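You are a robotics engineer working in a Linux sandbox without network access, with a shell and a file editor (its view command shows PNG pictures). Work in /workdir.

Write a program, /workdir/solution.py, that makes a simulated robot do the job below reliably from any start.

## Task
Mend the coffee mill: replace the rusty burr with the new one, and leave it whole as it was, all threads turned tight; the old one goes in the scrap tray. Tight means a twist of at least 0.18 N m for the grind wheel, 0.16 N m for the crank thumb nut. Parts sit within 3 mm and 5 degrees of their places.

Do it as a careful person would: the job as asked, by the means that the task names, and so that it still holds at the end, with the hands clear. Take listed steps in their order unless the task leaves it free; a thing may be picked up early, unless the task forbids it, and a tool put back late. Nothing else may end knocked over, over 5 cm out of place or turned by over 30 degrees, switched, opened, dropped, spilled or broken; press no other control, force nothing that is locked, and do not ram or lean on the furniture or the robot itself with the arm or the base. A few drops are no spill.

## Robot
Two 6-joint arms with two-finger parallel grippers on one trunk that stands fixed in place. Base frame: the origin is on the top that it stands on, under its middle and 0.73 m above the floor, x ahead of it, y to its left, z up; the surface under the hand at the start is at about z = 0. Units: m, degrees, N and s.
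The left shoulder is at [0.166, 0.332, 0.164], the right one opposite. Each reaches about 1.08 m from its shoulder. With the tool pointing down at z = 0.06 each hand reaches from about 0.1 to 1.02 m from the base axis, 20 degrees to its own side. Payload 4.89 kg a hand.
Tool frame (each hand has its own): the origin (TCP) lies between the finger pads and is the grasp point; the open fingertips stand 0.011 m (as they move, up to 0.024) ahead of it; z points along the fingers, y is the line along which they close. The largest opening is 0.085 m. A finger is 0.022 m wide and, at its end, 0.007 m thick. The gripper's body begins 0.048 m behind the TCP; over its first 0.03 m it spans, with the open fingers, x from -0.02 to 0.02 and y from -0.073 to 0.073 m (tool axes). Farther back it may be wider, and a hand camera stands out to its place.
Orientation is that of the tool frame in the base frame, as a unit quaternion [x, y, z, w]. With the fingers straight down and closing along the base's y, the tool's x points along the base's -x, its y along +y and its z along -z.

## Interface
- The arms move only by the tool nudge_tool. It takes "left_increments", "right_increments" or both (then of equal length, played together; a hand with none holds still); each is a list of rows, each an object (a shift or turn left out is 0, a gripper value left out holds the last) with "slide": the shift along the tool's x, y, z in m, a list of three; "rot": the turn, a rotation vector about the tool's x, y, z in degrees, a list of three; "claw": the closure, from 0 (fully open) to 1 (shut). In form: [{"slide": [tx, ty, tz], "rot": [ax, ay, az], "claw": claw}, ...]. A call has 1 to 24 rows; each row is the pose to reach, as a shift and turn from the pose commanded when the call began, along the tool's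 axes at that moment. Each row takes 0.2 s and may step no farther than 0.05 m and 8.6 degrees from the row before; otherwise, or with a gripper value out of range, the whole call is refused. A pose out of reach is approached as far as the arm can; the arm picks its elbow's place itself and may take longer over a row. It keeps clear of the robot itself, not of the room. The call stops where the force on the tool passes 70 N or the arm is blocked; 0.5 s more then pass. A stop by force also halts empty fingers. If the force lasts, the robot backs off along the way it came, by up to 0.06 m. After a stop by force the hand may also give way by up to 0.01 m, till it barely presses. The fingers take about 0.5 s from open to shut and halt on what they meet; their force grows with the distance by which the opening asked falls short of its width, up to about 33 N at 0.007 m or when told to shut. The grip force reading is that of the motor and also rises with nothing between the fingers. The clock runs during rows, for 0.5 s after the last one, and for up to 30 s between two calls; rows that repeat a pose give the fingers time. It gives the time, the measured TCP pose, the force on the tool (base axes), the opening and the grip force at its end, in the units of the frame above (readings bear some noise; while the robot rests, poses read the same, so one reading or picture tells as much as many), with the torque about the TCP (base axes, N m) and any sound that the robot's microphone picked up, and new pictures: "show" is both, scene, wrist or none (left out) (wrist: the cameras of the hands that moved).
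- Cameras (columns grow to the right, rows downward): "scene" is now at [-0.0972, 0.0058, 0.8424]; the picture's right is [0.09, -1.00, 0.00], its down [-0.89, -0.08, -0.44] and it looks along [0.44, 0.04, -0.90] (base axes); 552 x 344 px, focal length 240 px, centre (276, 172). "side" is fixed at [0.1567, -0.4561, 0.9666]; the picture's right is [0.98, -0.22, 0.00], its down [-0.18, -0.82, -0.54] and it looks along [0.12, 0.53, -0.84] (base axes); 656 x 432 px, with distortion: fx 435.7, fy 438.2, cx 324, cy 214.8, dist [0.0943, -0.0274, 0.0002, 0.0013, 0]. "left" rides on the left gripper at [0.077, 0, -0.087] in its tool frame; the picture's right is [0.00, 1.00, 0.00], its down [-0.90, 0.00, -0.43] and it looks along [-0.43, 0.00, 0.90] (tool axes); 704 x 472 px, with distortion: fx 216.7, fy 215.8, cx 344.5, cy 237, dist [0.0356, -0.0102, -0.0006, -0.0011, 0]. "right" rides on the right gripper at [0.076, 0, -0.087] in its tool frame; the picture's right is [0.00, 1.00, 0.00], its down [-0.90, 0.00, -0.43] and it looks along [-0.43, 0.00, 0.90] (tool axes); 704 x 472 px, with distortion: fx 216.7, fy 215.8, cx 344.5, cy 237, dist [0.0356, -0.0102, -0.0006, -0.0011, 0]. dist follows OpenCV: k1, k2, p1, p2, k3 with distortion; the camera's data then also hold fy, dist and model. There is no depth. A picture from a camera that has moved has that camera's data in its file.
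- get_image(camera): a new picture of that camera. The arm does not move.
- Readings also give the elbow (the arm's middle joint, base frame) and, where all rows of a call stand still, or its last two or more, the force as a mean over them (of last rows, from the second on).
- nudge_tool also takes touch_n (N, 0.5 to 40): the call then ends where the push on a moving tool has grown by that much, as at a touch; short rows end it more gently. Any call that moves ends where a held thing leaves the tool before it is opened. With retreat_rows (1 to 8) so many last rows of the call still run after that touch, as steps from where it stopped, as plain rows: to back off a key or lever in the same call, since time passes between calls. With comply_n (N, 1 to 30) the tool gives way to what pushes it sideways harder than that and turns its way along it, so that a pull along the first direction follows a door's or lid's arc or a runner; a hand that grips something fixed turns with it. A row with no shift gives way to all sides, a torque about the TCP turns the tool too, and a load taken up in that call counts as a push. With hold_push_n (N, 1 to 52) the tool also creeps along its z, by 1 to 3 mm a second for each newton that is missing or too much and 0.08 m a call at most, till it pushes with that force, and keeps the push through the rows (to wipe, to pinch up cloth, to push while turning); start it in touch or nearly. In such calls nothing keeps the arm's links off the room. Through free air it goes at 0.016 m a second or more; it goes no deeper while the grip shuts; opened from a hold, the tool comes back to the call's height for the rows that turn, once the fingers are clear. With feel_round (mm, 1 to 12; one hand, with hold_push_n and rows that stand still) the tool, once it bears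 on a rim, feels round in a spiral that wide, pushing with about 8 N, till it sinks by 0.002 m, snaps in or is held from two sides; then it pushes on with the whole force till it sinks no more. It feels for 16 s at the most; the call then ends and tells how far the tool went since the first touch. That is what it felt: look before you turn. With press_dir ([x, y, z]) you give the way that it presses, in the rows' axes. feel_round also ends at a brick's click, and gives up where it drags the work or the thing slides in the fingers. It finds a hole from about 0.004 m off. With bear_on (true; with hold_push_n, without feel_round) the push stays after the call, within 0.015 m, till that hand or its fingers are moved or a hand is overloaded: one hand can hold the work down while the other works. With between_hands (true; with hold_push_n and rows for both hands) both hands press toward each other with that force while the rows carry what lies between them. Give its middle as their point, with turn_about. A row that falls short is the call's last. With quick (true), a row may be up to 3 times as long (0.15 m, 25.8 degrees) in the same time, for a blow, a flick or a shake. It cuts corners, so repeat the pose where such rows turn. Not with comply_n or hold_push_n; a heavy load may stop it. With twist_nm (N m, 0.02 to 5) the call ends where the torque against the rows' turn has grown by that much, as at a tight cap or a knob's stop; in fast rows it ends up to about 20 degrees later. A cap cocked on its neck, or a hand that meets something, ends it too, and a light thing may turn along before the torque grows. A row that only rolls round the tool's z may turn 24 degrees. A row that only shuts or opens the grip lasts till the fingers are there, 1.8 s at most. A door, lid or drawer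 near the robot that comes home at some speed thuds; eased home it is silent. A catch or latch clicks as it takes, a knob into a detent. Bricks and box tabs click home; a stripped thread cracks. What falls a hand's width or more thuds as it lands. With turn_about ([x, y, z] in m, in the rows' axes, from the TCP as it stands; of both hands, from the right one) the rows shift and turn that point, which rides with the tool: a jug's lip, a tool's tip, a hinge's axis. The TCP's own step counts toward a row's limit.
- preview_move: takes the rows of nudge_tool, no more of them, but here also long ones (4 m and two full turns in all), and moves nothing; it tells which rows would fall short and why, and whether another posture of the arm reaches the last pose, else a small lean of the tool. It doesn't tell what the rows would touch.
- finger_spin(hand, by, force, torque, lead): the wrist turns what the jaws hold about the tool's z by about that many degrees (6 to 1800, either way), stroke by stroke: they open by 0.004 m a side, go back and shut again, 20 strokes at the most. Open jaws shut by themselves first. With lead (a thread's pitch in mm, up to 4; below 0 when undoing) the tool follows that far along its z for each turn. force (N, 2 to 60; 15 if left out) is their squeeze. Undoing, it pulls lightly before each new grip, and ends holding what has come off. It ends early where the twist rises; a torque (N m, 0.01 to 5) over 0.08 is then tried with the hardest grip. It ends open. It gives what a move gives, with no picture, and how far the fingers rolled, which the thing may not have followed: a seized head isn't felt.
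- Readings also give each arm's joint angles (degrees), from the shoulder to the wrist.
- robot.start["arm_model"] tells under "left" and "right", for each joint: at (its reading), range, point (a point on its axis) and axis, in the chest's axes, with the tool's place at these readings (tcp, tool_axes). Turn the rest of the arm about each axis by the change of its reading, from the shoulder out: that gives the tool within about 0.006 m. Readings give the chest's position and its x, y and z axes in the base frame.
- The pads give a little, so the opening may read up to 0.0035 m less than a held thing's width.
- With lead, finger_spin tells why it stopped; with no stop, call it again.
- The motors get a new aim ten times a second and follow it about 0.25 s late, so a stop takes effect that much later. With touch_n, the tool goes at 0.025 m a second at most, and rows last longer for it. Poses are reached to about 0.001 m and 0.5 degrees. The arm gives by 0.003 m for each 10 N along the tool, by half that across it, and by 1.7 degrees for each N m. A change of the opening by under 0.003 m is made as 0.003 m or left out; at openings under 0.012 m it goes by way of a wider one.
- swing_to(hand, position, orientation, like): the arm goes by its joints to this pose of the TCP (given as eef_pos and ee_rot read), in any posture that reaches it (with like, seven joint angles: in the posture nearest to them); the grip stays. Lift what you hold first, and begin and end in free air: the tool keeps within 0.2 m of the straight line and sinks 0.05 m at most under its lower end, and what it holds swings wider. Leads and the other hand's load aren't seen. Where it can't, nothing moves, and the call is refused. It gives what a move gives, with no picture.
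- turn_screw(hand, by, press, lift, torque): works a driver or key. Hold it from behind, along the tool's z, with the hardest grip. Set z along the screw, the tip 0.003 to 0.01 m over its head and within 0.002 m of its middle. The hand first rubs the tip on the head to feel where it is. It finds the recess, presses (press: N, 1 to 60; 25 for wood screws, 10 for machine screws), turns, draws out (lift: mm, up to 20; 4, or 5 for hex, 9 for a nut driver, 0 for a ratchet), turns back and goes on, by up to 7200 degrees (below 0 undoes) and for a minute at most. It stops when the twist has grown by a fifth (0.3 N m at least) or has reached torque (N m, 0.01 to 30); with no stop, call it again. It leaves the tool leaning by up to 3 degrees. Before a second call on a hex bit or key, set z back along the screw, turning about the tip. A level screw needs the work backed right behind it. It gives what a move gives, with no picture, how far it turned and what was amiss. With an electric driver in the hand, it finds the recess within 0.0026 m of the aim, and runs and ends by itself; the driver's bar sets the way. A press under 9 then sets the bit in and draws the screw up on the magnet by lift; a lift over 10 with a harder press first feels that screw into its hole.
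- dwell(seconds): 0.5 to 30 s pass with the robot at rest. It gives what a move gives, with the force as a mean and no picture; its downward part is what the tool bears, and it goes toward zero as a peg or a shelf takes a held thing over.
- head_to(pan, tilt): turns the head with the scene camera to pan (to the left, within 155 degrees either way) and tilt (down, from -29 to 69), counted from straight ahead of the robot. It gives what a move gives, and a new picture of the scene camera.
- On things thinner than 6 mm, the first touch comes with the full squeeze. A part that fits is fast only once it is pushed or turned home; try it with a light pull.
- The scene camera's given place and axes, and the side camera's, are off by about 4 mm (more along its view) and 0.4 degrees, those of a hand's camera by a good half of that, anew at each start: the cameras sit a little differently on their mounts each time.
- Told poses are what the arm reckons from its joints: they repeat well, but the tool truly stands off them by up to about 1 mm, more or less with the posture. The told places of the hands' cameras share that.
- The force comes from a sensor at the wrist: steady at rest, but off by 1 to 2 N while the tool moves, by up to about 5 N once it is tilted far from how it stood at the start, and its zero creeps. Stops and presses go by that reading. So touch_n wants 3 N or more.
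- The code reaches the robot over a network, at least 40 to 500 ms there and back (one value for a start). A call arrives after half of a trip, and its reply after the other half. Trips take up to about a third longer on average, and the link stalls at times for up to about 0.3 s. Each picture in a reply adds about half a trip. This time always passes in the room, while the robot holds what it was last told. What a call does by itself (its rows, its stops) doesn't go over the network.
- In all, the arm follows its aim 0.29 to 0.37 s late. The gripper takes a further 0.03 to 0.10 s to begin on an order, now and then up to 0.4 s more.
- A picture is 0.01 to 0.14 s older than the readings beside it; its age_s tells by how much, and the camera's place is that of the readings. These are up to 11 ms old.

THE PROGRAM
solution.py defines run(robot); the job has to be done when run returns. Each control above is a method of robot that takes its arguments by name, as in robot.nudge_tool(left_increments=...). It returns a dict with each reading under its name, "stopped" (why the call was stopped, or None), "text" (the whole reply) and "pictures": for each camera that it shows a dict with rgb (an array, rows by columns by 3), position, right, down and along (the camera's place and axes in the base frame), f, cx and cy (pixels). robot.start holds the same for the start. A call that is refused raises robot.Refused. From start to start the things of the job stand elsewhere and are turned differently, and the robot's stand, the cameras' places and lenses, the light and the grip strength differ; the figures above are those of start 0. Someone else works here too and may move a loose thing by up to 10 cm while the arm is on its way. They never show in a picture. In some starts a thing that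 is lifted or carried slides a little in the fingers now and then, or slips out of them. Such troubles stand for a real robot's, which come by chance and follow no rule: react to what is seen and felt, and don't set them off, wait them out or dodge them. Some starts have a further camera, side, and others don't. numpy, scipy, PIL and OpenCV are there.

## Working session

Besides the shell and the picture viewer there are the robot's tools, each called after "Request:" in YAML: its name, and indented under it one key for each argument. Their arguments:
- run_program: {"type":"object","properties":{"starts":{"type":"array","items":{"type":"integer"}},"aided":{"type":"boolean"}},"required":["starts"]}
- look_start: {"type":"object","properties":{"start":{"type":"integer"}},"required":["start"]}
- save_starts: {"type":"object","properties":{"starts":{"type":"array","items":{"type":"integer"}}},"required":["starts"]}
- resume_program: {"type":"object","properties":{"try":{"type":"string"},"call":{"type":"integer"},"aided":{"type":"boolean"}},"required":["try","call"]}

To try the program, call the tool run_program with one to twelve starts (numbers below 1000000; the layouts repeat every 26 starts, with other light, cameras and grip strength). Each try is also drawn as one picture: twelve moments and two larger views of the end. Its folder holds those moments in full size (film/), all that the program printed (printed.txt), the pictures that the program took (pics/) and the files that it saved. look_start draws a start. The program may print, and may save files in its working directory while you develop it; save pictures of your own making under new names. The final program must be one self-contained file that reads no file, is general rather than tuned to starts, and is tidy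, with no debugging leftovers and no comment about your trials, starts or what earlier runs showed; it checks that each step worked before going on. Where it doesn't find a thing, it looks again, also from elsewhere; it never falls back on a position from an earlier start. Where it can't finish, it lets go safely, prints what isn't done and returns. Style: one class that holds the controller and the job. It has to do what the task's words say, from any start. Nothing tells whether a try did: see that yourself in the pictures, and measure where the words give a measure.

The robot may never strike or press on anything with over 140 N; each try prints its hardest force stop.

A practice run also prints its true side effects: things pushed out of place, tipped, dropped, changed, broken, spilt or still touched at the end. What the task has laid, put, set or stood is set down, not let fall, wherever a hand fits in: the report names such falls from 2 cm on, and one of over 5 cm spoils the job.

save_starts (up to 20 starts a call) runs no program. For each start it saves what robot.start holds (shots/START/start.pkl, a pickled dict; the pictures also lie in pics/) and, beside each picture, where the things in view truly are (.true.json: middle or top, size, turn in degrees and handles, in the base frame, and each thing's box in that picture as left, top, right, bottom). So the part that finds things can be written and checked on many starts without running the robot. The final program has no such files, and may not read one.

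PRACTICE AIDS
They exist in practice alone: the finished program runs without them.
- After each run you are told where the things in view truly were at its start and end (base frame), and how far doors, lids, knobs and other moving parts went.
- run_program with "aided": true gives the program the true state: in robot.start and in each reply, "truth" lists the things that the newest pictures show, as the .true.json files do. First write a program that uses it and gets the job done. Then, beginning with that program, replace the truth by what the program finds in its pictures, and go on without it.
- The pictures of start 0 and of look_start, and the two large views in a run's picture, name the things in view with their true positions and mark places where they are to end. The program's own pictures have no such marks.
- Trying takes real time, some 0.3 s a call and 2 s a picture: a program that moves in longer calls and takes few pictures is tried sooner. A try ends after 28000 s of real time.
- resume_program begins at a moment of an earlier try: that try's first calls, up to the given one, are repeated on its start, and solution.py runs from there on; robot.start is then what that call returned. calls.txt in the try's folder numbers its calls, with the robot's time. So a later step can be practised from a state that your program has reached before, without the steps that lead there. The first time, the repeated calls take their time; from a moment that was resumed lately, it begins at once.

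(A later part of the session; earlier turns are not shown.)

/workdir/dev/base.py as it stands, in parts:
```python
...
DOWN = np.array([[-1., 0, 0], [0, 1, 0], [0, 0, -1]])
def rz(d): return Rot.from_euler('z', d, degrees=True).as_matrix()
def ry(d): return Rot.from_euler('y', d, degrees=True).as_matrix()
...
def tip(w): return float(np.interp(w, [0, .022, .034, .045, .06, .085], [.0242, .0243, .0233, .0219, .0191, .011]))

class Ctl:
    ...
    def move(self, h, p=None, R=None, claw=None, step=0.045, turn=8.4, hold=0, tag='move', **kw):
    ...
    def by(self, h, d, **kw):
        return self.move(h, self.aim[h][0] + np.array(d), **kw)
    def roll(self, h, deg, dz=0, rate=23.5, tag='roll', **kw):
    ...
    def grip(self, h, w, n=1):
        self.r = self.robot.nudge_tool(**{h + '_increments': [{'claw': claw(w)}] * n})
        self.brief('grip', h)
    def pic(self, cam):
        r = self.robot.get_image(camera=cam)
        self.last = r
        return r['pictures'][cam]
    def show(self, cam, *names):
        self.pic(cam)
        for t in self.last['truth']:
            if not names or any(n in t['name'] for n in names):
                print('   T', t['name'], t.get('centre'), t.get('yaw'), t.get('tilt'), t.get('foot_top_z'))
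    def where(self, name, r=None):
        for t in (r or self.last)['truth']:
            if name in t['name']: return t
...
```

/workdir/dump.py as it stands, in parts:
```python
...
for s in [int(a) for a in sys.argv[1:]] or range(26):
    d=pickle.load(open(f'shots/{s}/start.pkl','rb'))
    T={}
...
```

Request:
resume_program:
  try: "012_start4"
  call: 336
  aided: true

```text
start 4: the program ran to its end; ended at 569 s after 26 calls; force stops 0; side effects: none; picture: runs/013_start4/film.png
truly, at the start (base frame, m): coffee mill body middle [0.368, -0.18, 0.102], turned -93.0 degrees; new burr middle [0.259, -0.331, 0.02], turned -107.0 degrees; mill hopper middle [0.368, -0.18, 0.133], turned -93.0 degrees; lock collar middle [0.368, -0.18, 0.176], turned -93.0 degrees; mill crank middle [0.366, -0.23, 0.203], turned -93.0 degrees; grind wheel middle [0.368, -0.18, 0.168], turned -93.0 degrees; crank thumb nut middle [0.368, -0.18, 0.201], turned -93.0 degrees; rusty burr middle [0.368, -0.18, 0.119], turned -93.0 degrees; cmill scrap top [0.274, 0.375, 0.004], turned -60.0 degrees; coffee mill leaflet middle [0.62, 0.079, 0.133], turned -100.0 degrees
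truly, at the end (base frame, m): coffee mill body middle [0.364, -0.168, 0.102], turned -106.0 degrees; new burr middle [0.364, -0.167, 0.119], turned -51.0 degrees; mill hopper middle [0.363, -0.168, 0.133], turned -109.0 degrees; lock collar middle [0.468, -0.279, 0.005], turned -90.0 degrees; mill crank middle [0.398, -0.469, 0.023], turned -92.0 degrees; grind wheel middle [0.364, -0.168, 0.177], turned 96.0 degrees; crank thumb nut middle [0.469, -0.359, 0.009], turned -145.0 degrees; rusty burr middle [0.273, 0.374, 0.02], turned -48.0 degrees; cmill scrap top [0.274, 0.375, 0.004], turned -60.0 degrees; coffee mill drawer middle [0.344, -0.162, 0.028], slid to 0.0 (shut 0.0, open 0.06); coffee mill leaflet middle [0.62, 0.079, 0.133], turned -100.0 degrees; blue parts tray middle [0.259, -0.331, 0.006], turned -107.0 degrees
truly, parts that move: coffee mill drawer slides from 0 (shut) to 60 (open) mm: 0 at the start, 0 to 0 on the way, 0 at the end
0.2 0.3 2.4] lean[0.1 -0.1] F[-0.5 -0.8 -0.4] M[0.09 -0.04 0.07] w5.6 g39 j6 -94
tight t557.4 r [0.3646 -0.1692 0.2218] e[-0.3 0.3 2.4] lean[0.0 -0.2] F[-0.2 -1.3 -0.3] M[0.14 0 0.05] w5.6 g38 j6 -91
   T coffee mill body [0.364, -0.168, 0.102] -106.0 0 [0.0, 0.204]
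   T mill hopper [0.363, -0.168, 0.133] -109.0 0 [0.103, 0.163]
   T grind wheel [0.364, -0.168, 0.177] 96.0 0 [0.172, 0.181]
tight t558.5 r [0.3646 -0.1693 0.2218] e[-0.3 0.2 2.4] lean[0.0 -0.2] F[-0.5 -0.5 -0.3] M[0.03 -0.02 0.05] w5.6 g39 j6 -88
tight t559.5 r [0.3645 -0.1693 0.2218] e[-0.4 0.2 2.4] lean[0.1 -0.1] F[-0.5 -0.5 -0.2] M[0.05 -0.05 0.05] w5.6 g39 j6 -85
tight t560.4 r [0.3644 -0.1693 0.2218] e[-0.5 0.2 2.4] lean[0.0 -0.0] F[-0.3 -1 -0.2] M[0.1 0.01 0.02] w5.6 g38 j6 -82
   T coffee mill body [0.364, -0.168, 0.102] -106.0 0 [0.0, 0.204]
   T mill hopper [0.363, -0.168, 0.133] -109.0 0 [0.103, 0.163]
   T grind wheel [0.364, -0.168, 0.177] 96.0 0 [0.172, 0.181]
tight t561.5 r [0.3644 -0.1693 0.2218] e[-0.5 0.2 2.4] lean[0.0 -0.0] F[-1 -0.5 -0.4] M[0.06 -0.13 0.02] w5.6 g38 j6 -79
tight t562.5 r [0.3643 -0.1693 0.2218] e[-0.6 0.2 2.4] lean[0.0 -0.0] F[-1 -0.7 -0.3] M[0.07 -0.09 0.01] w5.6 g38 j6 -76
tight t563.4 r [0.3643 -0.1693 0.2218] e[-0.6 0.2 2.4] lean[0.0 -0.0] F[-0.6 -0.4 -0.1] M[0.06 -0.03 0.02] w5.6 g38 j6 -73
   T coffee mill body [0.364, -0.168, 0.102] -106.0 0 [0.0, 0.204]
   T mill hopper [0.363, -0.168, 0.133] -109.0 0 [0.103, 0.163]
   T grind wheel [0.364, -0.168, 0.177] 96.0 0 [0.172, 0.181]
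tight t564.6 r [0.3642 -0.1693 0.2218] e[-0.7 0.2 2.4] lean[0.0 0.0] F[-0.7 -0.4 0.1] M[0.04 -0.05 0.02] w5.2 g39 j6 -70
tight t565.5 r [0.3641 -0.1693 0.2218] e[-0.8 0.2 2.4] lean[0.0 0.0] F[-0.4 -0.8 -0.3] M[0.12 -0.02 0.05] w5.6 g39 j6 -67
tight t566.5 r [0.3641 -0.1693 0.2218] e[-0.8 0.2 2.4] lean[0.0 0.0] F[-0.7 -0.9 -0.3] M[0.1 -0.06 0.05] w5.6 g39 j6 -64
   T coffee mill body [0.364, -0.168, 0.102] -106.0 0 [0.0, 0.204]
   T mill hopper [0.363, -0.168, 0.133] -109.0 0 [0.103, 0.163]
   T grind wheel [0.364, -0.168, 0.177] 96.0 0 [0.172, 0.181]
grip t567.8 r [0.3641 -0.1693 0.2217] e[-0.8 0.2 2.3] lean[0.0 0.0] F[-0.4 -0.8 -0.4] M[0.1 -0.06 -0.03] w46.0 g0 j6 -64
move t568.9 r [0.3642 -0.1693 0.3019] e[-0.7 0.2 2.5] lean[0.0 0.0] F[-0.3 -1 -0.5] M[0.15 -0.05 -0.01] w46.0 g0 j6 -64
   T coffee mill body [0.364, -0.168, 0.102] -106.0 0 [0.0, 0.204]
   T mill hopper [0.363, -0.168, 0.133] -109.0 0 [0.103, 0.163]
   T grind wheel [0.364, -0.168, 0.177] 96.0 0 [0.172, 0.181]
```

```bash
cd /workdir; cat runs/013_start4/printed.txt | cut -c1-220 | head -60; tail -5 runs/012_start4/calls.txt; sed -n 330,340p runs/012_start4/calls.txt | cut -c1-200
```

```text
   T coffee mill body [0.362, -0.169, 0.102] -91.0 0 [0.0, 0.205]
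   T grind wheel [0.362, -0.169, 0.177] 111.0 0 [0.172, 0.181]
start t546.1 r [0.3649 -0.1695 0.2204] e[0.0 0.0 0.0] lean[-0.1 0.1] F[0.1 -1 -10.3] M[0.14 -0.05 0] w5.6 g39 j6 -165
     stopped in row 7 (right hand): the force on the tool changed by as much as was asked; the commanded pose now lies on the row's line, as far along as the tool got
move t547.3 r [0.3649 -0.1694 0.2204] e[0.0 0.1 0.5] lean[-0.1 0.1] F[-0.1 -0.9 -10.2] M[0.12 -0.03 0] w5.6 g39 j6 -165
scr t550.4 r [0.3645 -0.1695 0.2222] e[-0.4 -0.0 2.8] lean[-0.1 0.1] F[0.9 -0.7 -8.6] M[0.13 -0.02 -0.02] w5.6 g39 j6 -34
     stopped in row 9 (right hand): the torque grew by the amount asked; the commanded pose is now the measured one
   T coffee mill body [0.366, -0.166, 0.102] -106.0 0 [0.0, 0.204]
   T mill hopper [0.366, -0.167, 0.133] -109.0 0 [0.103, 0.163]
   T grind wheel [0.366, -0.166, 0.177] 96.0 0 [0.172, 0.181]
grip t551.7 r [0.3645 -0.1694 0.2223] e[-0.4 0.1 2.9] lean[0.0 0.0] F[-0.2 -0.7 -0.4] M[0.1 -0.05 -0.02] w46.0 g0 j6 -34
roll t553.0 r [0.3645 -0.1694 0.2221] e[-0.4 0.1 2.7] lean[-0.1 -0.1] F[-0.1 -0.7 -0.1] M[0.1 -0.01 -0.01] w46.0 g0 j6 -100
grip t554.4 r [0.3648 -0.1692 0.2218] e[-0.1 0.3 2.4] lean[0.1 -0.1] F[2 0.4 0] M[0.14 -0.01 0.01] w5.2 g39 j6 -100
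tight t555.5 r [0.3647 -0.1692 0.2218] e[-0.2 0.3 2.4] lean[0.1 -0.1] F[-0.1 -0.7 -0.1] M[0.12 -0.03 0.03] w5.6 g38 j6 -97
tight t556.5 r [0.3647 -0.1692 0.2218] e[-0.2 0.3 2.4] lean[0.1 -0.1] F[-0.5 -0.8 -0.4] M[0.09 -0.04 0.07] w5.6 g39 j6 -94
tight t557.4 r [0.3646 -0.1692 0.2218] e[-0.3 0.3 2.4] lean[0.0 -0.2] F[-0.2 -1.3 -0.3] M[0.14 0 0.05] w5.6 g38 j6 -91
   T coffee mill body [0.364, -0.168, 0.102] -106.0 0 [0.0, 0.204]
   T mill hopper [0.363, -0.168, 0.133] -109.0 0 [0.103, 0.163]
   T grind wheel [0.364, -0.168, 0.177] 96.0 0 [0.172, 0.181]
tight t558.5 r [0.3646 -0.1693 0.2218] e[-0.3 0.2 2.4] lean[0.0 -0.2] F[-0.5 -0.5 -0.3] M[0.03 -0.02 0.05] w5.6 g39 j6 -88
tight t559.5 r [0.3645 -0.1693 0.2218] e[-0.4 0.2 2.4] lean[0.1 -0.1] F[-0.5 -0.5 -0.2] M[0.05 -0.05 0.05] w5.6 g39 j6 -85
tight t560.4 r [0.3644 -0.1693 0.2218] e[-0.5 0.2 2.4] lean[0.0 -0.0] F[-0.3 -1 -0.2] M[0.1 0.01 0.02] w5.6 g38 j6 -82
   T coffee mill body [0.364, -0.168, 0.102] -106.0 0 [0.0, 0.204]
   T mill hopper [0.363, -0.168, 0.133] -109.0 0 [0.103, 0.163]
   T grind wheel [0.364, -0.168, 0.177] 96.0 0 [0.172, 0.181]
tight t561.5 r [0.3644 -0.1693 0.2218] e[-0.5 0.2 2.4] lean[0.0 -0.0] F[-1 -0.5 -0.4] M[0.06 -0.13 0.02] w5.6 g38 j6 -79
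tight t562.5 r [0.3643 -0.1693 0.2218] e[-0.6 0.2 2.4] lean[0.0 -0.0] F[-1 -0.7 -0.3] M[0.07 -0.09 0.01] w5.6 g38 j6 -76
tight t563.4 r [0.3643 -0.1693 0.2218] e[-0.6 0.2 2.4] lean[0.0 -0.0] F[-0.6 -0.4 -0.1] M[0.06 -0.03 0.02] w5.6 g38 j6 -73
   T coffee mill body [0.364, -0.168, 0.102] -106.0 0 [0.0, 0.204]
   T mill hopper [0.363, -0.168, 0.133] -109.0 0 [0.103, 0.163]
   T grind wheel [0.364, -0.168, 0.177] 96.0 0 [0.172, 0.181]
tight t564.6 r [0.3642 -0.1693 0.2218] e[-0.7 0.2 2.4] lean[0.0 0.0] F[-0.7 -0.4 0.1] M[0.04 -0.05 0.02] w5.2 g39 j6 -70
tight t565.5 r [0.3641 -0.1693 0.2218] e[-0.8 0.2 2.4] lean[0.0 0.0] F[-0.4 -0.8 -0.3] M[0.12 -0.02 0.05] w5.6 g39 j6 -67
tight t566.5 r [0.3641 -0.1693 0.2218] e[-0.8 0.2 2.4] lean[0.0 0.0] F[-0.7 -0.9 -0.3] M[0.1 -0.06 0.05] w5.6 g39 j6 -64
   T coffee mill body [0.364, -0.168, 0.102] -106.0 0 [0.0, 0.204]
   T mill hopper [0.363, -0.168, 0.133] -109.0 0 [0.103, 0.163]
   T grind wheel [0.364, -0.168, 0.177] 96.0 0 [0.172, 0.181]
grip t567.8 r [0.3641 -0.1693 0.2217] e[-0.8 0.2 2.3] lean[0.0 0.0] F[-0.4 -0.8 -0.4] M[0.1 -0.06 -0.03] w46.0 g0 j6 -64
move t568.9 r [0.3642 -0.1693 0.3019] e[-0.7 0.2 2.5] lean[0.0 0.0] F[-0.3 -1 -0.5] M[0.15 -0.05 -0.01] w46.0 g0 j6 -64
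   T coffee mill body [0.364, -0.168, 0.102] -106.0 0 [0.0, 0.204]
   T mill hopper [0.363, -0.168, 0.133] -109.0 0 [0.103, 0.163]
   T grind wheel [0.364, -0.168, 0.177] 96.0 0 [0.172, 0.181]
332 539.6 s get_image
333 540.6 s nudge_tool
334 546.2 s nudge_tool
335 546.3 s get_image
336 549.0 s nudge_tool
330 537.4 s nudge_tool
331 539.5 s nudge_tool
332 539.6 s get_image
333 540.6 s nudge_tool
334 546.2 s nudge_tool
335 546.3 s get_image
336 549.0 s nudge_tool
```

```bash
cd /workdir; tail -22 runs/012_start4/printed.txt | cut -c1-200; head -3 runs/012_start4/calls.txt; head -3 runs/013_start4/calls.txt; wc -l runs/01[0-3]_start4/calls.txt; head -8 runs/012_start4/printed.txt | cut -c1-200
```

```text
push t523.0 r [0.3651 -0.1705 0.2163] e[-0.3 0.1 1.2] lean[-0.5 0.1] F[-4.1 -1.3 2.4] M[0.04 0.14 -0.01] w32.4 g40 j6 -165
wig t528.5 r [0.3655 -0.1704 0.2138] e[0.1 0.2 -0.3] lean[-0.1 0.1] F[0 -1 -0.7] M[0.14 -0.02 -0.01] w32.4 g40 j6 -165
   T coffee mill body [0.364, -0.17, 0.102] -90.0 0 [0.0, 0.204]
   T grind wheel [0.364, -0.17, 0.193] 112.0 0 [0.188, 0.198]
ins t531.5 r [0.3655 -0.1705 0.1971] e[0.1 0.1 0.0] lean[-0.2 0.1] F[-0.1 -0.8 -2.6] M[0.12 -0.02 -0.01] w32.4 g40 j6 -165
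     stopped in row 11 (right hand): the force on the tool changed by as much as was asked; the commanded pose now lies on the row's line, as far along as the tool got
grip t532.6 r [0.3657 -0.1705 0.1973] e[0.3 0.1 0.2] lean[-0.2 0.1] F[-0.3 -1 -0.1] M[0.14 -0.04 -0.01] w45.6 g0 j6 -165
move t533.5 r [0.3657 -0.1705 0.1972] e[0.3 0.1 0.4] lean[-0.2 0.1] F[-0.1 -0.9 0] M[0.14 -0.03 -0.01] w45.6 g0 j6 -165
grip t534.7 r [0.3654 -0.1706 0.1974] e[0.0 0.0 0.6] lean[-0.2 -0.0] F[-1.1 -1.4 0.3] M[0.1 0.01 0] w32.4 g39 j6 -165
move t536.4 r [0.3659 -0.1707 0.222] e[0.5 -0.1 1.2] lean[-0.0 0.1] F[0.4 -0.8 -0.9] M[0.11 0.05 -0.01] w32.4 g40 j6 -165
=== offset (0, 1.2) [ 0.3654 -0.1706]
move t537.4 r [0.3647 -0.1693 0.2206] e[-0.7 0.1 0.3] lean[-0.0 0.1] F[0.1 -0.7 -0.9] M[0.1 0.01 0] w32.4 g40 j6 -165
ins t539.5 r [0.365 -0.1696 0.216] e[-0.4 -0.2 0.0] lean[-0.0 0.1] F[-0.7 -1.7 -0.4] M[0.09 0.01 0] w32.4 g40 j6 -165
     stopped in row 8 (right hand): the force on the tool changed by as much as was asked; the commanded pose now lies on the row's line, as far along as the tool got
   T coffee mill body [0.363, -0.17, 0.102] -90.0 0 [0.0, 0.204]
   T grind wheel [0.363, -0.169, 0.195] 112.0 0 [0.191, 0.2]
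push t540.6 r [0.3651 -0.1694 0.2161] e[-0.3 0.0 1.3] lean[0.0 -0.1] F[-0.8 -4.6 2.3] M[0.02 0.04 0.02] w32.4 g40 j6 -165
wig t546.2 r [0.3649 -0.1697 0.2145] e[-0.5 -0.3 0.7] lean[-0.0 0.1] F[0.1 -0.5 -0.8] M[0.08 0 -0.01] w32.4 g40 j6 -165
   T coffee mill body [0.363, -0.169, 0.102] -90.0 0 [0.0, 0.204]
   T grind wheel [0.363, -0.169, 0.193] 112.0 0 [0.189, 0.198]
ins t549.0 r [0.365 -0.1693 0.1975] e[-0.4 0.1 0.0] lean[-0.0 0.1] F[-0.3 -0.7 0.3] M[0.07 -0.03 -0.02] w32.4 g40 j6 -165
     stopped in row 10 (right hand): the force on the tool changed by as much as was asked; the commanded pose now lies on the row's line, as far along as the tool got
1 3.3 s nudge_tool
2 4.9 s nudge_tool
3 6.9 s nudge_tool
1 3.3 s nudge_tool
2 4.9 s nudge_tool
3 6.9 s nudge_tool
  279 runs/010_start4/calls.txt
  245 runs/011_start4/calls.txt
  336 runs/012_start4/calls.txt
  362 runs/013_start4/calls.txt
 1222 total
push t403.8 r [0.3641 -0.1724 0.2143] e[0.0 0.0 1.1] lean[-0.1 0.3] F[-1.2 -1.3 2.6] M[0.07 -0.02 0.01] w33.5 g40 j6 -165
push t404.7 r [0.3641 -0.1724 0.2142] e[0.0 0.0 2.0] lean[-0.1 0.3] F[-1.1 -1.3 2.7] M[0.06 0.02 0.01] w33.5 g39 j6 -165
push t405.7 r [0.364 -0.1728 0.2119] e[-0.1 -0.4 0.7] lean[-0.1 0.3] F[-0.7 -1.1 -0.7] M[0.08 0.01 0] w33.5 g40 j6 -165
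   T coffee mill body [0.364, -0.173, 0.102] -90.0 0 [0.0, 0.204]
   T grind wheel [0.364, -0.172, 0.192] 125.0 2 [0.187, 0.198]
ins t408.5 r [0.3641 -0.1725 0.1959] e[0.0 -0.1 0.0] lean[-0.1 0.5] F[-0.4 0.4 -0.3] M[0.11 0 0] w33.5 g40 j6 -165
     stopped in row 10 (right hand): the force on the tool changed by as much as was asked; the commanded pose now lies on the row's line, as far along as the tool got
   T coffee mill body [0.364, -0.172, 0.102] -90.0 0 [0.0, 0.204]
```

```bash
cd /workdir; cat > dev/e10.py <<'EOF'
def T(yaw, tilt=0): return rz(yaw) @ ry(tilt) @ DOWN
def run(robot):
    c = Ctl(robot)
    h='right'
    c.grip(h,0.046)
    c.show('left','wheel','body')
    m=np.array(c.where('mill body')['centre'])
    c.move(h,[m[0]+0.001,m[1]-0.0005,0.1735+tip(0.034)],step=0.01)
    c.grip(h,0)
    c.by(h,[0,0,-0.001])
    w=0.034; pitch=0.0015
    for i in range(10):
        c.roll(h, 330, pitch*330/360, rate=20 if i < 5 else 14, twist_nm=0.1, tag='scr')
        st=c.r['stopped']
        c.show('left', 'wheel', 'body')
        if st: break
        c.grip(h, w+0.012)
        c.roll(h, -330)
        c.grip(h, 0)
    c.grip(h, w+0.012)
    c.roll(h, -100 - c.r['right_joint angles'][6])
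    c.grip(h, 0)
    for i in range(14):
        c.roll(h, 3, rate=3, tag='tight')
        if i%3==2: c.show('left', 'wheel', 'body','hopper')
    c.grip(h, w+0.012)
    c.by(h, [0,0,0.08])
    c.show('left', 'wheel', 'body', 'hopper')
EOF
cat dev/base.py dev/e10.py > solution.py
```

```text
(no output)
```

Request:
resume_program:
  try: "012_start4"
  call: 336
  aided: true

```text
start 4: the program ran to its end; ended at 648 s after 61 calls; force stops 0; side effects: none; picture: runs/014_start4/film.png
truly, at the start (base frame, m): coffee mill body middle [0.368, -0.18, 0.102], turned -93.0 degrees; new burr middle [0.259, -0.331, 0.02], turned -107.0 degrees; mill hopper middle [0.368, -0.18, 0.133], turned -93.0 degrees; lock collar middle [0.368, -0.18, 0.176], turned -93.0 degrees; mill crank middle [0.366, -0.23, 0.203], turned -93.0 degrees; grind wheel middle [0.368, -0.18, 0.168], turned -93.0 degrees; crank thumb nut middle [0.368, -0.18, 0.201], turned -93.0 degrees; rusty burr middle [0.368, -0.18, 0.119], turned -93.0 degrees; cmill scrap top [0.274, 0.375, 0.004], turned -60.0 degrees; coffee mill leaflet middle [0.62, 0.079, 0.133], turned -100.0 degrees
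truly, at the end (base frame, m): coffee mill body middle [0.362, -0.17, 0.102], turned -113.0 degrees; new burr middle [0.363, -0.169, 0.119], turned -58.0 degrees; mill hopper middle [0.362, -0.17, 0.133], turned -114.0 degrees; lock collar middle [0.468, -0.279, 0.005], turned -90.0 degrees; mill crank middle [0.398, -0.469, 0.023], turned -92.0 degrees; grind wheel middle [0.362, -0.17, 0.168], turned 80.0 degrees; crank thumb nut middle [0.469, -0.359, 0.009], turned -145.0 degrees; rusty burr middle [0.273, 0.374, 0.02], turned -48.0 degrees; cmill scrap top [0.274, 0.375, 0.004], turned -60.0 degrees; coffee mill drawer middle [0.343, -0.162, 0.028], slid to 0.0 (shut 0.0, open 0.06); coffee mill leaflet middle [0.62, 0.079, 0.133], turned -100.0 degrees; blue parts tray middle [0.259, -0.331, 0.006], turned -107.0 degrees
truly, parts that move: coffee mill drawer slides from 0 (shut) to 60 (open) mm: 0 at the start, 0 to 0 on the way, 0 at the end
0.363, -0.169, 0.102] -100.0 0 [0.0, 0.204]
   T mill hopper [0.363, -0.169, 0.133] -101.0 0 [0.103, 0.163]
   T grind wheel [0.363, -0.169, 0.168] 102.0 0 [0.163, 0.172]
tight t635.7 r [0.3634 -0.1692 0.1873] e[0.4 0.3 0.5] lean[-0.0 0.2] F[0.2 -0.4 -0.1] M[0.11 -0.04 0.03] w33.2 g40 j6 -88
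tight t636.7 r [0.3633 -0.169 0.1873] e[0.3 0.5 0.5] lean[0.1 0.1] F[-0.1 0.3 -0.1] M[0.06 -0.01 -0.1] w32.8 g40 j6 -85
tight t637.6 r [0.3631 -0.1691 0.1873] e[0.1 0.4 0.5] lean[0.1 0.1] F[2.9 -0.3 -0.7] M[0.12 -0.1 0.12] w32.4 g40 j6 -82
   T coffee mill body [0.363, -0.169, 0.102] -100.0 0 [0.0, 0.204]
   T mill hopper [0.363, -0.169, 0.133] -102.0 0 [0.103, 0.163]
   T grind wheel [0.363, -0.169, 0.168] 101.0 0 [0.163, 0.172]
tight t638.8 r [0.3631 -0.169 0.1873] e[0.1 0.5 0.5] lean[0.1 0.1] F[0.1 -0.1 -0.2] M[0.04 -0.03 0.26] w32.4 g40 j6 -80
tight t639.7 r [0.3631 -0.1689 0.1873] e[0.1 0.6 0.5] lean[0.2 0.1] F[-0.4 -0.5 -0.5] M[0.08 -0.13 0.3] w32.4 g40 j6 -77
tight t640.6 r [0.3631 -0.1689 0.1873] e[0.1 0.6 0.5] lean[0.2 0.1] F[-0.3 -0.7 -0.1] M[0.1 -0.06 0.41] w32.4 g40 j6 -74
   T coffee mill body [0.363, -0.169, 0.102] -101.0 0 [0.0, 0.204]
   T mill hopper [0.363, -0.169, 0.133] -102.0 0 [0.103, 0.163]
   T grind wheel [0.363, -0.169, 0.168] 94.0 0 [0.163, 0.172]
tight t641.7 r [0.3631 -0.1689 0.1873] e[0.1 0.6 0.5] lean[0.1 0.1] F[-0.8 -0.9 0.2] M[0.02 -0.1 0.38] w32.4 g40 j6 -71
tight t642.7 r [0.3631 -0.1689 0.1872] e[0.1 0.6 0.4] lean[0.1 0.1] F[-0.6 -0.3 -0.2] M[0.02 -0.06 0.4] w32.4 g39 j6 -68
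tight t643.6 r [0.3632 -0.1694 0.1872] e[0.2 0.1 0.4] lean[0.1 0.1] F[-0.8 1 0.1] M[0.12 0.02 0.3] w32.4 g39 j6 -65
   T coffee mill body [0.363, -0.17, 0.102] -108.0 0 [0.0, 0.204]
   T mill hopper [0.362, -0.17, 0.133] -109.0 0 [0.103, 0.163]
   T grind wheel [0.363, -0.17, 0.168] 86.0 0 [0.163, 0.172]
tight t644.8 r [0.3631 -0.1693 0.1872] e[0.1 0.2 0.4] lean[0.1 0.1] F[-0.7 -1 0.1] M[0.19 0.17 0.41] w32.4 g40 j6 -62
tight t645.7 r [0.3632 -0.1693 0.1872] e[0.2 0.2 0.4] lean[0.1 0.1] F[-0.4 -1.3 0.1] M[0.16 0.02 0.41] w32.4 g39 j6 -59
grip t646.8 r [0.3632 -0.1693 0.1871] e[0.2 0.2 0.3] lean[0.1 0.1] F[-0.5 -0.8 -0.5] M[0.11 -0.09 -0.01] w45.6 g0 j6 -58
move t648.0 r [0.3626 -0.1693 0.2674] e[-0.4 0.2 0.6] lean[0.1 0.2] F[-0.5 -0.9 -0.5] M[0.13 -0.07 -0.01] w45.6 g0 j6 -58
   T coffee mill body [0.362, -0.17, 0.102] -113.0 0 [0.0, 0.204]
   T mill hopper [0.362, -0.17, 0.133] -114.0 0 [0.103, 0.163]
   T grind wheel [0.362, -0.17, 0.168] 80.0 0 [0.163, 0.172]
```

```bash
cd /workdir; cat runs/014_start4/printed.txt | cut -c1-200 | grep -v "^grip\|^roll" | head -50
```

```text
   T coffee mill body [0.362, -0.169, 0.102] -91.0 0 [0.0, 0.204]
   T grind wheel [0.362, -0.169, 0.177] 111.0 0 [0.172, 0.181]
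move t548.8 r [0.3631 -0.1697 0.197] e[0.1 -0.2 0.2] lean[-0.1 0.1] F[-0.4 -1.1 0.2] M[0.15 -0.06 0] w46.0 g0 j6 -165
move t551.6 r [0.363 -0.1698 0.1973] e[0.0 -0.3 1.5] lean[-0.1 0.1] F[-1.2 -1.1 2.7] M[0.06 -0.01 -0.04] w32.4 g40 j6 -165
scr t558.2 r [0.3634 -0.1691 0.1957] e[0.4 0.4 1.3] lean[0.0 0.3] F[-0.7 -1.1 3.3] M[0.07 -0.01 0.04] w32.4 g40 j6 166
   T coffee mill body [0.363, -0.169, 0.102] -91.0 0 [0.0, 0.204]
   T grind wheel [0.363, -0.169, 0.175] 141.0 0 [0.171, 0.18]
scr t569.5 r [0.3632 -0.1692 0.1933] e[0.2 0.3 0.2] lean[0.0 0.0] F[0.1 -0.9 -0.4] M[0.1 -0.05 0.04] w33.2 g39 j6 166
   T coffee mill body [0.363, -0.169, 0.102] -91.0 0 [0.0, 0.204]
   T grind wheel [0.363, -0.169, 0.174] 173.0 0 [0.169, 0.178]
scr t581.1 r [0.3631 -0.1692 0.1919] e[0.1 0.3 0.2] lean[0.1 0.1] F[0 -0.4 -0.3] M[0.01 -0.04 0.03] w33.5 g40 j6 166
   T coffee mill body [0.362, -0.169, 0.102] -91.0 0 [0.0, 0.204]
   T grind wheel [0.362, -0.169, 0.172] -157.0 0 [0.168, 0.177]
scr t593.4 r [0.363 -0.1693 0.1906] e[0.0 0.2 0.3] lean[0.1 0.1] F[-0.2 -0.3 0] M[0.02 -0.04 0.02] w34.0 g39 j6 165
   T coffee mill body [0.362, -0.169, 0.102] -91.0 0 [0.0, 0.204]
   T grind wheel [0.362, -0.169, 0.171] -127.0 0 [0.167, 0.176]
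scr t605.2 r [0.3628 -0.1694 0.1892] e[-0.2 0.1 0.3] lean[-0.0 0.1] F[0.2 -0.7 -0.3] M[0.1 0.02 0.03] w33.5 g40 j6 165
   T coffee mill body [0.362, -0.169, 0.102] -91.0 0 [0.0, 0.204]
   T grind wheel [0.362, -0.169, 0.17] -97.0 0 [0.165, 0.174]
scr t617.5 r [0.3627 -0.1693 0.1878] e[-0.3 0.2 0.2] lean[0.1 -0.1] F[-0.5 -0.5 -0.3] M[0.06 -0.06 0.02] w33.2 g39 j6 166
   T coffee mill body [0.362, -0.169, 0.102] -91.0 0 [0.0, 0.204]
   T grind wheel [0.362, -0.169, 0.168] -68.0 0 [0.164, 0.173]
scr t627.4 r [0.3632 -0.1694 0.1874] e[0.2 0.1 0.6] lean[0.1 0.1] F[0.9 -1 -0.2] M[0.07 -0.07 -0.05] w32.4 g40 j6 20
     stopped in row 16 (right hand): the torque grew by the amount asked; the commanded pose is now the measured one
   T coffee mill body [0.363, -0.169, 0.102] -100.0 0 [0.0, 0.204]
   T grind wheel [0.363, -0.169, 0.168] 108.0 0 [0.163, 0.172]
tight t632.7 r [0.3634 -0.1693 0.1873] e[0.4 0.2 0.5] lean[0.0 -0.0] F[0.6 -1.4 1.1] M[0.13 -0.09 0.07] w33.5 g40 j6 -98
tight t633.7 r [0.3634 -0.1693 0.1873] e[0.4 0.2 0.5] lean[0.0 -0.0] F[0.4 -0.6 0.4] M[0.07 -0.06 0.17] w33.5 g40 j6 -94
tight t634.6 r [0.3634 -0.1692 0.1873] e[0.4 0.3 0.5] lean[-0.1 0.1] F[-0.5 -0.3 -0.2] M[0.05 -0.09 0.08] w33.5 g40 j6 -91
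   T coffee mill body [0.363, -0.169, 0.102] -100.0 0 [0.0, 0.204]
   T mill hopper [0.363, -0.169, 0.133] -101.0 0 [0.103, 0.163]
   T grind wheel [0.363, -0.169, 0.168] 102.0 0 [0.163, 0.172]
tight t635.7 r [0.3634 -0.1692 0.1873] e[0.4 0.3 0.5] lean[-0.0 0.2] F[0.2 -0.4 -0.1] M[0.11 -0.04 0.03] w33.2 g40 j6 -88
tight t636.7 r [0.3633 -0.169 0.1873] e[0.3 0.5 0.5] lean[0.1 0.1] F[-0.1 0.3 -0.1] M[0.06 -0.01 -0.1] w32.8 g40 j6 -85
tight t637.6 r [0.3631 -0.1691 0.1873] e[0.1 0.4 0.5] lean[0.1 0.1] F[2.9 -0.3 -0.7] M[0.12 -0.1 0.12] w32.4 g40 j6 -82
   T coffee mill body [0.363, -0.169, 0.102] -100.0 0 [0.0, 0.204]
   T mill hopper [0.363, -0.169, 0.133] -102.0 0 [0.103, 0.163]
   T grind wheel [0.363, -0.169, 0.168] 101.0 0 [0.163, 0.172]
tight t638.8 r [0.3631 -0.169 0.1873] e[0.1 0.5 0.5] lean[0.1 0.1] F[0.1 -0.1 -0.2] M[0.04 -0.03 0.26] w32.4 g40 j6 -80
tight t639.7 r [0.3631 -0.1689 0.1873] e[0.1 0.6 0.5] lean[0.2 0.1] F[-0.4 -0.5 -0.5] M[0.08 -0.13 0.3] w32.4 g40 j6 -77
tight t640.6 r [0.3631 -0.1689 0.1873] e[0.1 0.6 0.5] lean[0.2 0.1] F[-0.3 -0.7 -0.1] M[0.1 -0.06 0.41] w32.4 g40 j6 -74
   T coffee mill body [0.363, -0.169, 0.102] -101.0 0 [0.0, 0.204]
   T mill hopper [0.363, -0.169, 0.133] -102.0 0 [0.103, 0.163]
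   T grind wheel [0.363, -0.169, 0.168] 94.0 0 [0.163, 0.172]
tight t641.7 r [0.3631 -0.1689 0.1873] e[0.1 0.6 0.5] lean[0.1 0.1] F[-0.8 -0.9 0.2] M[0.02 -0.1 0.38] w32.4 g40 j6 -71
tight t642.7 r [0.3631 -0.1689 0.1872] e[0.1 0.6 0.4] lean[0.1 0.1] F[-0.6 -0.3 -0.2] M[0.02 -0.06 0.4] w32.4 g39 j6 -68
tight t643.6 r [0.3632 -0.1694 0.1872] e[0.2 0.1 0.4] lean[0.1 0.1] F[-0.8 1 0.1] M[0.12 0.02 0.3] w32.4 g39 j6 -65
   T coffee mill body [0.363, -0.17, 0.102] -108.0 0 [0.0, 0.204]
   T mill hopper [0.362, -0.17, 0.133] -109.0 0 [0.103, 0.163]
   T grind wheel [0.363, -0.17, 0.168] 86.0 0 [0.163, 0.172]
```

```bash
cd /workdir; ls runs/008_start4/pics | grep png | tr '\n' ' '; echo; ls runs/007_start4/pics | grep png | tr '\n' ' '; echo; ls runs/003_start4/pics | grep png | tr '\n' ' '; cat dev/mont.py
```

```text
206_left.png 207_right.png 214_left.png 216_left.png 218_left.png 225_left.png 232_right.png 235_right.png 237_right.png 239_right.png 240_left.png 243_left.png 248_left.png 252_left.png 255_left.png 
134_left.png 135_right.png 144_right.png 152_right.png 160_right.png 168_right.png 170_left.png 180_right.png 183_right.png 188_left.png 190_left.png 191_right.png 198_right.png 201_right.png 203_left.png 205_left.png 
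000_left.png 000_right.png 000_scene.png 000_side.png 002_left.png 004_left.png 006_left.png 009_left.png 011_left.png 013_left.png 016_left.png 019_right.png 022_right.png 024_right.png 029_right.png 031_right.png 036_left.png 038_left.png 040_left.png import sys,cv2,numpy as np,argparse
a=argparse.ArgumentParser();a.add_argument('files',nargs='+');a.add_argument('-o',default='/tmp/m.png');a.add_argument('-c',type=int,default=2);a.add_argument('-s',type=float,default=1);a.add_argument('--crop',default=None);a.add_argument('--flip',action='store_true');a.add_argument('-g',type=float,default=1)
a=a.parse_args()
ims=[]
for f in a.files:
    im=cv2.imread(f)
    if a.crop:
        x0,y0,x1,y1=map(int,a.crop.split(','));im=im[y0:y1,x0:x1]
    if a.flip: im=im[::-1,::-1]
    im=cv2.resize(im,None,fx=a.s,fy=a.s,interpolation=cv2.INTER_CUBIC if a.s>1 else cv2.INTER_AREA)
    if a.g!=1: im=(255*(im/255.)**a.g).astype(np.uint8)
    im=im.copy();cv2.putText(im,'/'.join(f.split('/')[-3::2])[:-4],(3,14),0,0.45,(0,255,0),1)
    ims.append(im)
H=max(i.shape[0] for i in ims);W=max(i.shape[1] for i in ims)
ims=[cv2.copyMakeBorder(i,0,H-i.shape[0],0,W-i.shape[1],0) for i in ims]
while len(ims)%a.c: ims.append(ims[0]*0)
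cv2.imwrite(a.o,np.vstack([np.hstack(ims[i:i+a.c]) for i in range(0,len(ims),a.c)]))
```

View /workdir/runs/014_start4/film.png

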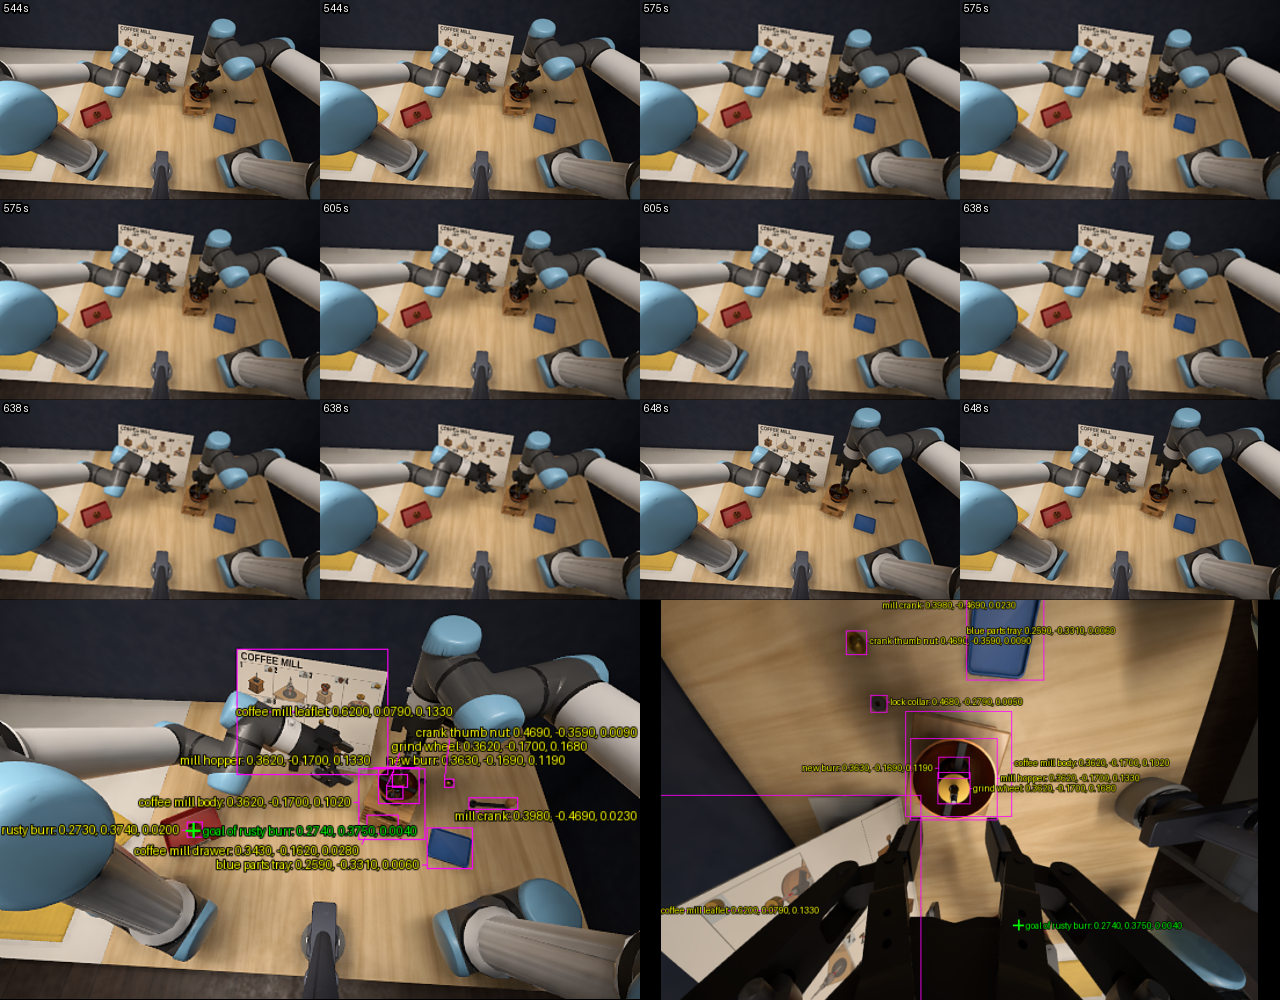

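```bash
cd /workdir; ls runs/006_start4/pics | grep png | tr '\n' ' '; python3 dev/mont.py runs/003_start4/pics/0{19,22}_right.png runs/007_start4/pics/{135,168}_right.png -o /tmp/m.png -c 2
```

```text
000_left.png 000_right.png 000_scene.png 000_side.png 033_right.png 043_right.png 052_right.png 054_left.png 058_left.png 065_right.png 069_right.png 073_left.png 075_left.png 077_left.png 078_right.png 082_right.png 084_right.png 088_right.png 091_right.png 096_left.png 097_right.png 104_right.png 108_right.png 115_right.png 123_right.png 131_right.png 133_left.png 
```

View /tmp/m.png

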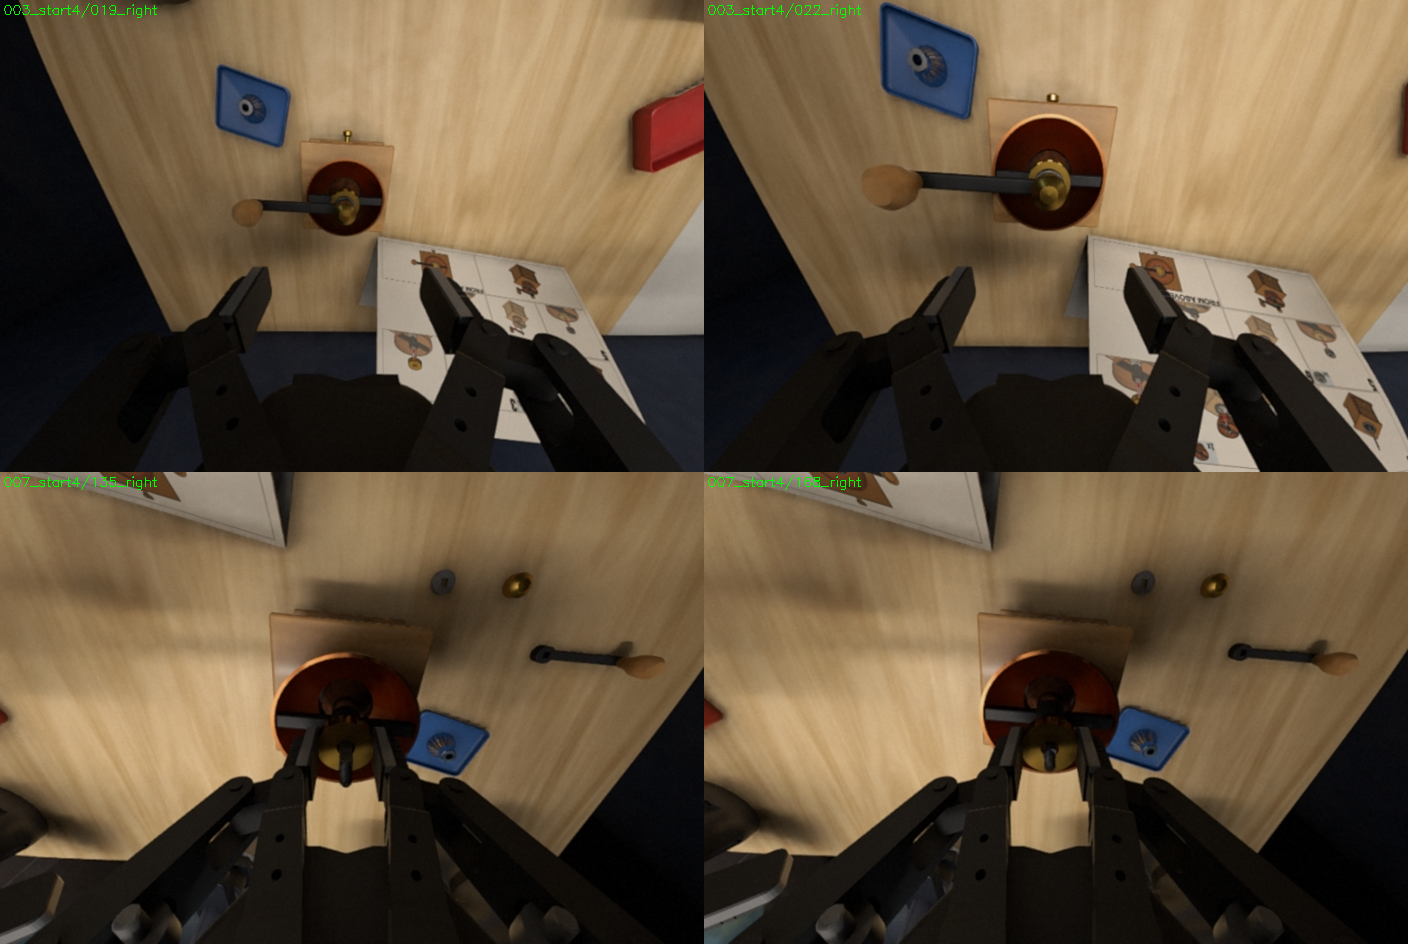

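```bash
cd /workdir; cat runs/007_start4/pics/135_right.json | head -c 900; echo; cat > dev/geo.py <<'EOF'
import numpy as np, cv2, pickle, json
def project(pic, P):
    P=np.asarray(P,float); d=P-np.array(pic['position'])
    z=d@np.array(pic['along']); zz=np.maximum(z,1e-3)
    x=d@np.array(pic['right'])/zz; y=d@np.array(pic['down'])/zz
    k1,k2,p1,p2,k3=pic.get('dist') or [0]*5
    r2=x*x+y*y; r2=np.minimum(r2,4.5); g=1+r2*(k1+r2*(k2+r2*k3))
    u=x*g+2*p1*x*y+p2*(r2+2*x*x); v=y*g+p1*(r2+2*y*y)+2*p2*x*y
    u=pic['cx']+pic['f']*u; v=pic['cy']+pic.get('fy',pic['f'])*v
    return np.where(z>1e-3,u,-1e4),np.where(z>1e-3,v,-1e4)
def ortho(pic,x0,x1,y0,y1,z,res):
    xs=np.arange(x1,x0,-res); ys=np.arange(y1,y0,-res)
    X,Y=np.meshgrid(xs,ys,indexing='ij')
    u,v=project(pic,np.stack([X,Y,np.full_like(X,z)],-1))
    return cv2.remap(pic['rgb'],u.astype(np.float32),v.astype(np.float32),cv2.INTER_LINEAR)
def load(f):
    p=json.load(open(f[:-4]+'.json')); p['rgb']=cv2.imread(f)[...,::-1].copy(); return p
EOF
python3 - <<'EOF'
import sys; sys.path.insert(0,'dev')
from geo import *
ims=[]
for s in range(26):
    d=pickle.load(open(f'shots/{s}/start.pkl','rb'))
    print(s,np.round(d['left_eef_pos'],2),np.round(d['right_eef_pos'],2),round(d['left_joint angles'][6]),round(d['right_joint angles'][6]),np.round(d['right_ee_rot'],2), np.round(d['chest position'],3))
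    if s<24:
        o=ortho(d['pictures']['scene'],-0.1,0.9,-0.8,0.8,0,0.005)[...,::-1].copy()
        for y in (-0.6,-0.4): cv2.line(o,(int((0.8-y)/.005),0),(int((0.8-y)/.005),200),(0,255,0),1)
        cv2.putText(o,str(s),(3,14),0,0.5,(0,255,0),1); ims.append(o)
cv2.imwrite('/tmp/m.png',np.vstack([np.hstack(ims[i:i+4]) for i in range(0,24,4)]))
print(d['arm_model']['right'] if not isinstance(d['arm_model']['right'],dict) else json.dumps(d['arm_model']['right'])[:1200])
EOF
```

```text
{"position": [0.4421, -0.1767, 0.2789], "right": [0.0554, -0.9985, 0.0015], "down": [-0.9008, -0.0493, 0.4314], "along": [-0.4307, -0.0252, -0.9022], "f": 216.7, "cx": 344.5, "cy": 237.0, "fy": 215.8, "dist": [0.0356, -0.0102, -0.0006, -0.0011, 0], "model": "radial", "age_s": 0.117}
0 [0.45 0.67 0.44] [0.38 0.06 0.41] -50 43 [-0.  1.  0.  0.] [ 0.    -0.     0.164]
1 [0.44 0.51 0.38] [0.38 0.07 0.38] -33 43 [0. 1. 0. 0.] [ 0.    -0.     0.164]
2 [0.44 0.17 0.41] [ 0.49 -0.26  0.44] 17 3 [0. 1. 0. 0.] [-0.    -0.     0.164]
3 [0.47 0.06 0.44] [ 0.51 -0.37  0.45] 27 -11 [0. 1. 0. 0.] [-0.     0.     0.164]
4 [0.47 0.08 0.38] [ 0.43 -0.35  0.46] 26 -11 [0. 1. 0. 0.] [ 0.    -0.     0.164]
5 [0.58 0.22 0.37] [ 0.42 -0.22  0.45] 7 11 [ 0.  1.  0. -0.] [-0.    -0.     0.164]
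6 [0.47 0.07 0.46] [ 0.45 -0.34  0.44] 26 -8 [0. 1. 0. 0.] [ 0.    -0.     0.164]
7 [0.46 0.12 0.38] [ 0.43 -0.2   0.47] 22 13 [0. 1. 0. 0.] [-0.    -0.     0.164]
8 [0.47 0.01 0.41] [ 0.41 -0.43  0.46] 32 -25 [0. 1. 0. 0.] [ 0.    -0.     0.164]
9 [0.47 0.03 0.43] [ 0.55 -0.51  0.41] 30 -26 [0. 1. 0. 0.] [-0.    -0.     0.164]
10 [ 0.47 -0.05  0.42] [ 0.33 -0.46  0.43] 36 -37 [0. 1. 0. 0.] [-0.    -0.     0.164]
11 [0.46 0.1  0.39] [ 0.57 -0.44  0.38] 24 -18 [0. 1. 0. 0.] [-0.    -0.     0.164]
12 [0.54 0.16 0.38] [ 0.59 -0.27  0.37] 15 2 [0. 1. 0. 0.] [-0.     0.     0.164]
13 [0.39 0.01 0.47] [ 0.43 -0.51  0.43] 37 -34 [ 0.  1. -0.  0.] [-0.    -0.     0.164]
14 [0.35 0.52 0.43] [0.39 0.03 0.42] -46 40 [0. 1. 0. 0.] [0.    0.    0.164]
15 [0.52 0.2  0.38] [ 0.43 -0.19  0.43] 10 13 [0. 1. 0. 0.] [0.    0.    0.164]
16 [0.46 0.13 0.39] [ 0.53 -0.32  0.41] 20 -4 [ 0.  1. -0.  0.] [-0.     0.     0.164]
17 [ 0.56 -0.03  0.37] [ 0.37 -0.43  0.42] 30 -27 [0. 1. 0. 0.] [-0.    -0.     0.164]
18 [ 0.47 -0.01  0.45] [ 0.33 -0.34  0.42] 33 -14 [-0.  1.  0.  0.] [-0.     0.     0.164]
19 [0.47 0.01 0.44] [ 0.36 -0.43  0.4 ] 31 -28 [0. 1. 0. 0.] [-0.    -0.     0.164]
20 [0.52 0.21 0.36] [ 0.49 -0.27  0.38] 10 2 [ 0.  1.  0. -0.] [-0.    -0.     0.164]
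21 [0.47 0.07 0.41] [ 0.38 -0.41  0.45] 26 -23 [0. 1. 0. 0.] [-0.     0.     0.164]
22 [0.38 0.1  0.47] [ 0.51 -0.41  0.38] 28 -15 [0. 1. 0. 0.] [-0.    -0.     0.164]
23 [0.44 0.59 0.47] [0.39 0.03 0.43] -42 40 [0. 1. 0. 0.] [-0.     0.     0.164]
24 [0.47 0.03 0.44] [ 0.45 -0.4   0.42] 29 -17 [ 0.  1. -0.  0.] [-0.    -0.     0.164]
25 [0.47 0.02 0.39] [ 0.51 -0.55  0.4 ] 31 -33 [0. 1. 0. 0.] [-0.    -0.     0.164]
{"at": [-32.68, -5.12, 0.0, 87.07, 82.04, 89.95, -32.64], "range": [[-170.0, 170.0], [-95.0, 112.0], [0.0, 0.0], [2.0, 164.0], [-66.0, 273.0], [-170.0, 170.0], [-175.0, 175.0]], "point": [[0.06, -0.42, 0.0], [0.1345, -0.3038, 0.0], [0.1345, -0.3038, 0.0], [0.0319, -0.3936, 0.4233], [0.3585, -0.6032, 0.4782], [0.4271, -0.4963, 0.4782], [0.5115, -0.5503, 0.3783]], "axis": [[0.0, 0.0, 1.0], [0.54, 0.8417, 0.0], [0.0, 0.0, 0.0], [0.54, 0.8417, 0.0], [-0.54, -0.8417, 0.0], [-0.8417, 0.54, -0.0015], [0.0017, -0.0001, -1.0]], "slides": [false, false, false, false, false, false, false], "tcp": [0.5117, -0.5503, 0.2363], "tool_axes": [[-1.0, 0.0008, -0.0017], [0.0008, 1.0, -0.0001], [0.0017, -0.0001, -1.0]]}
```

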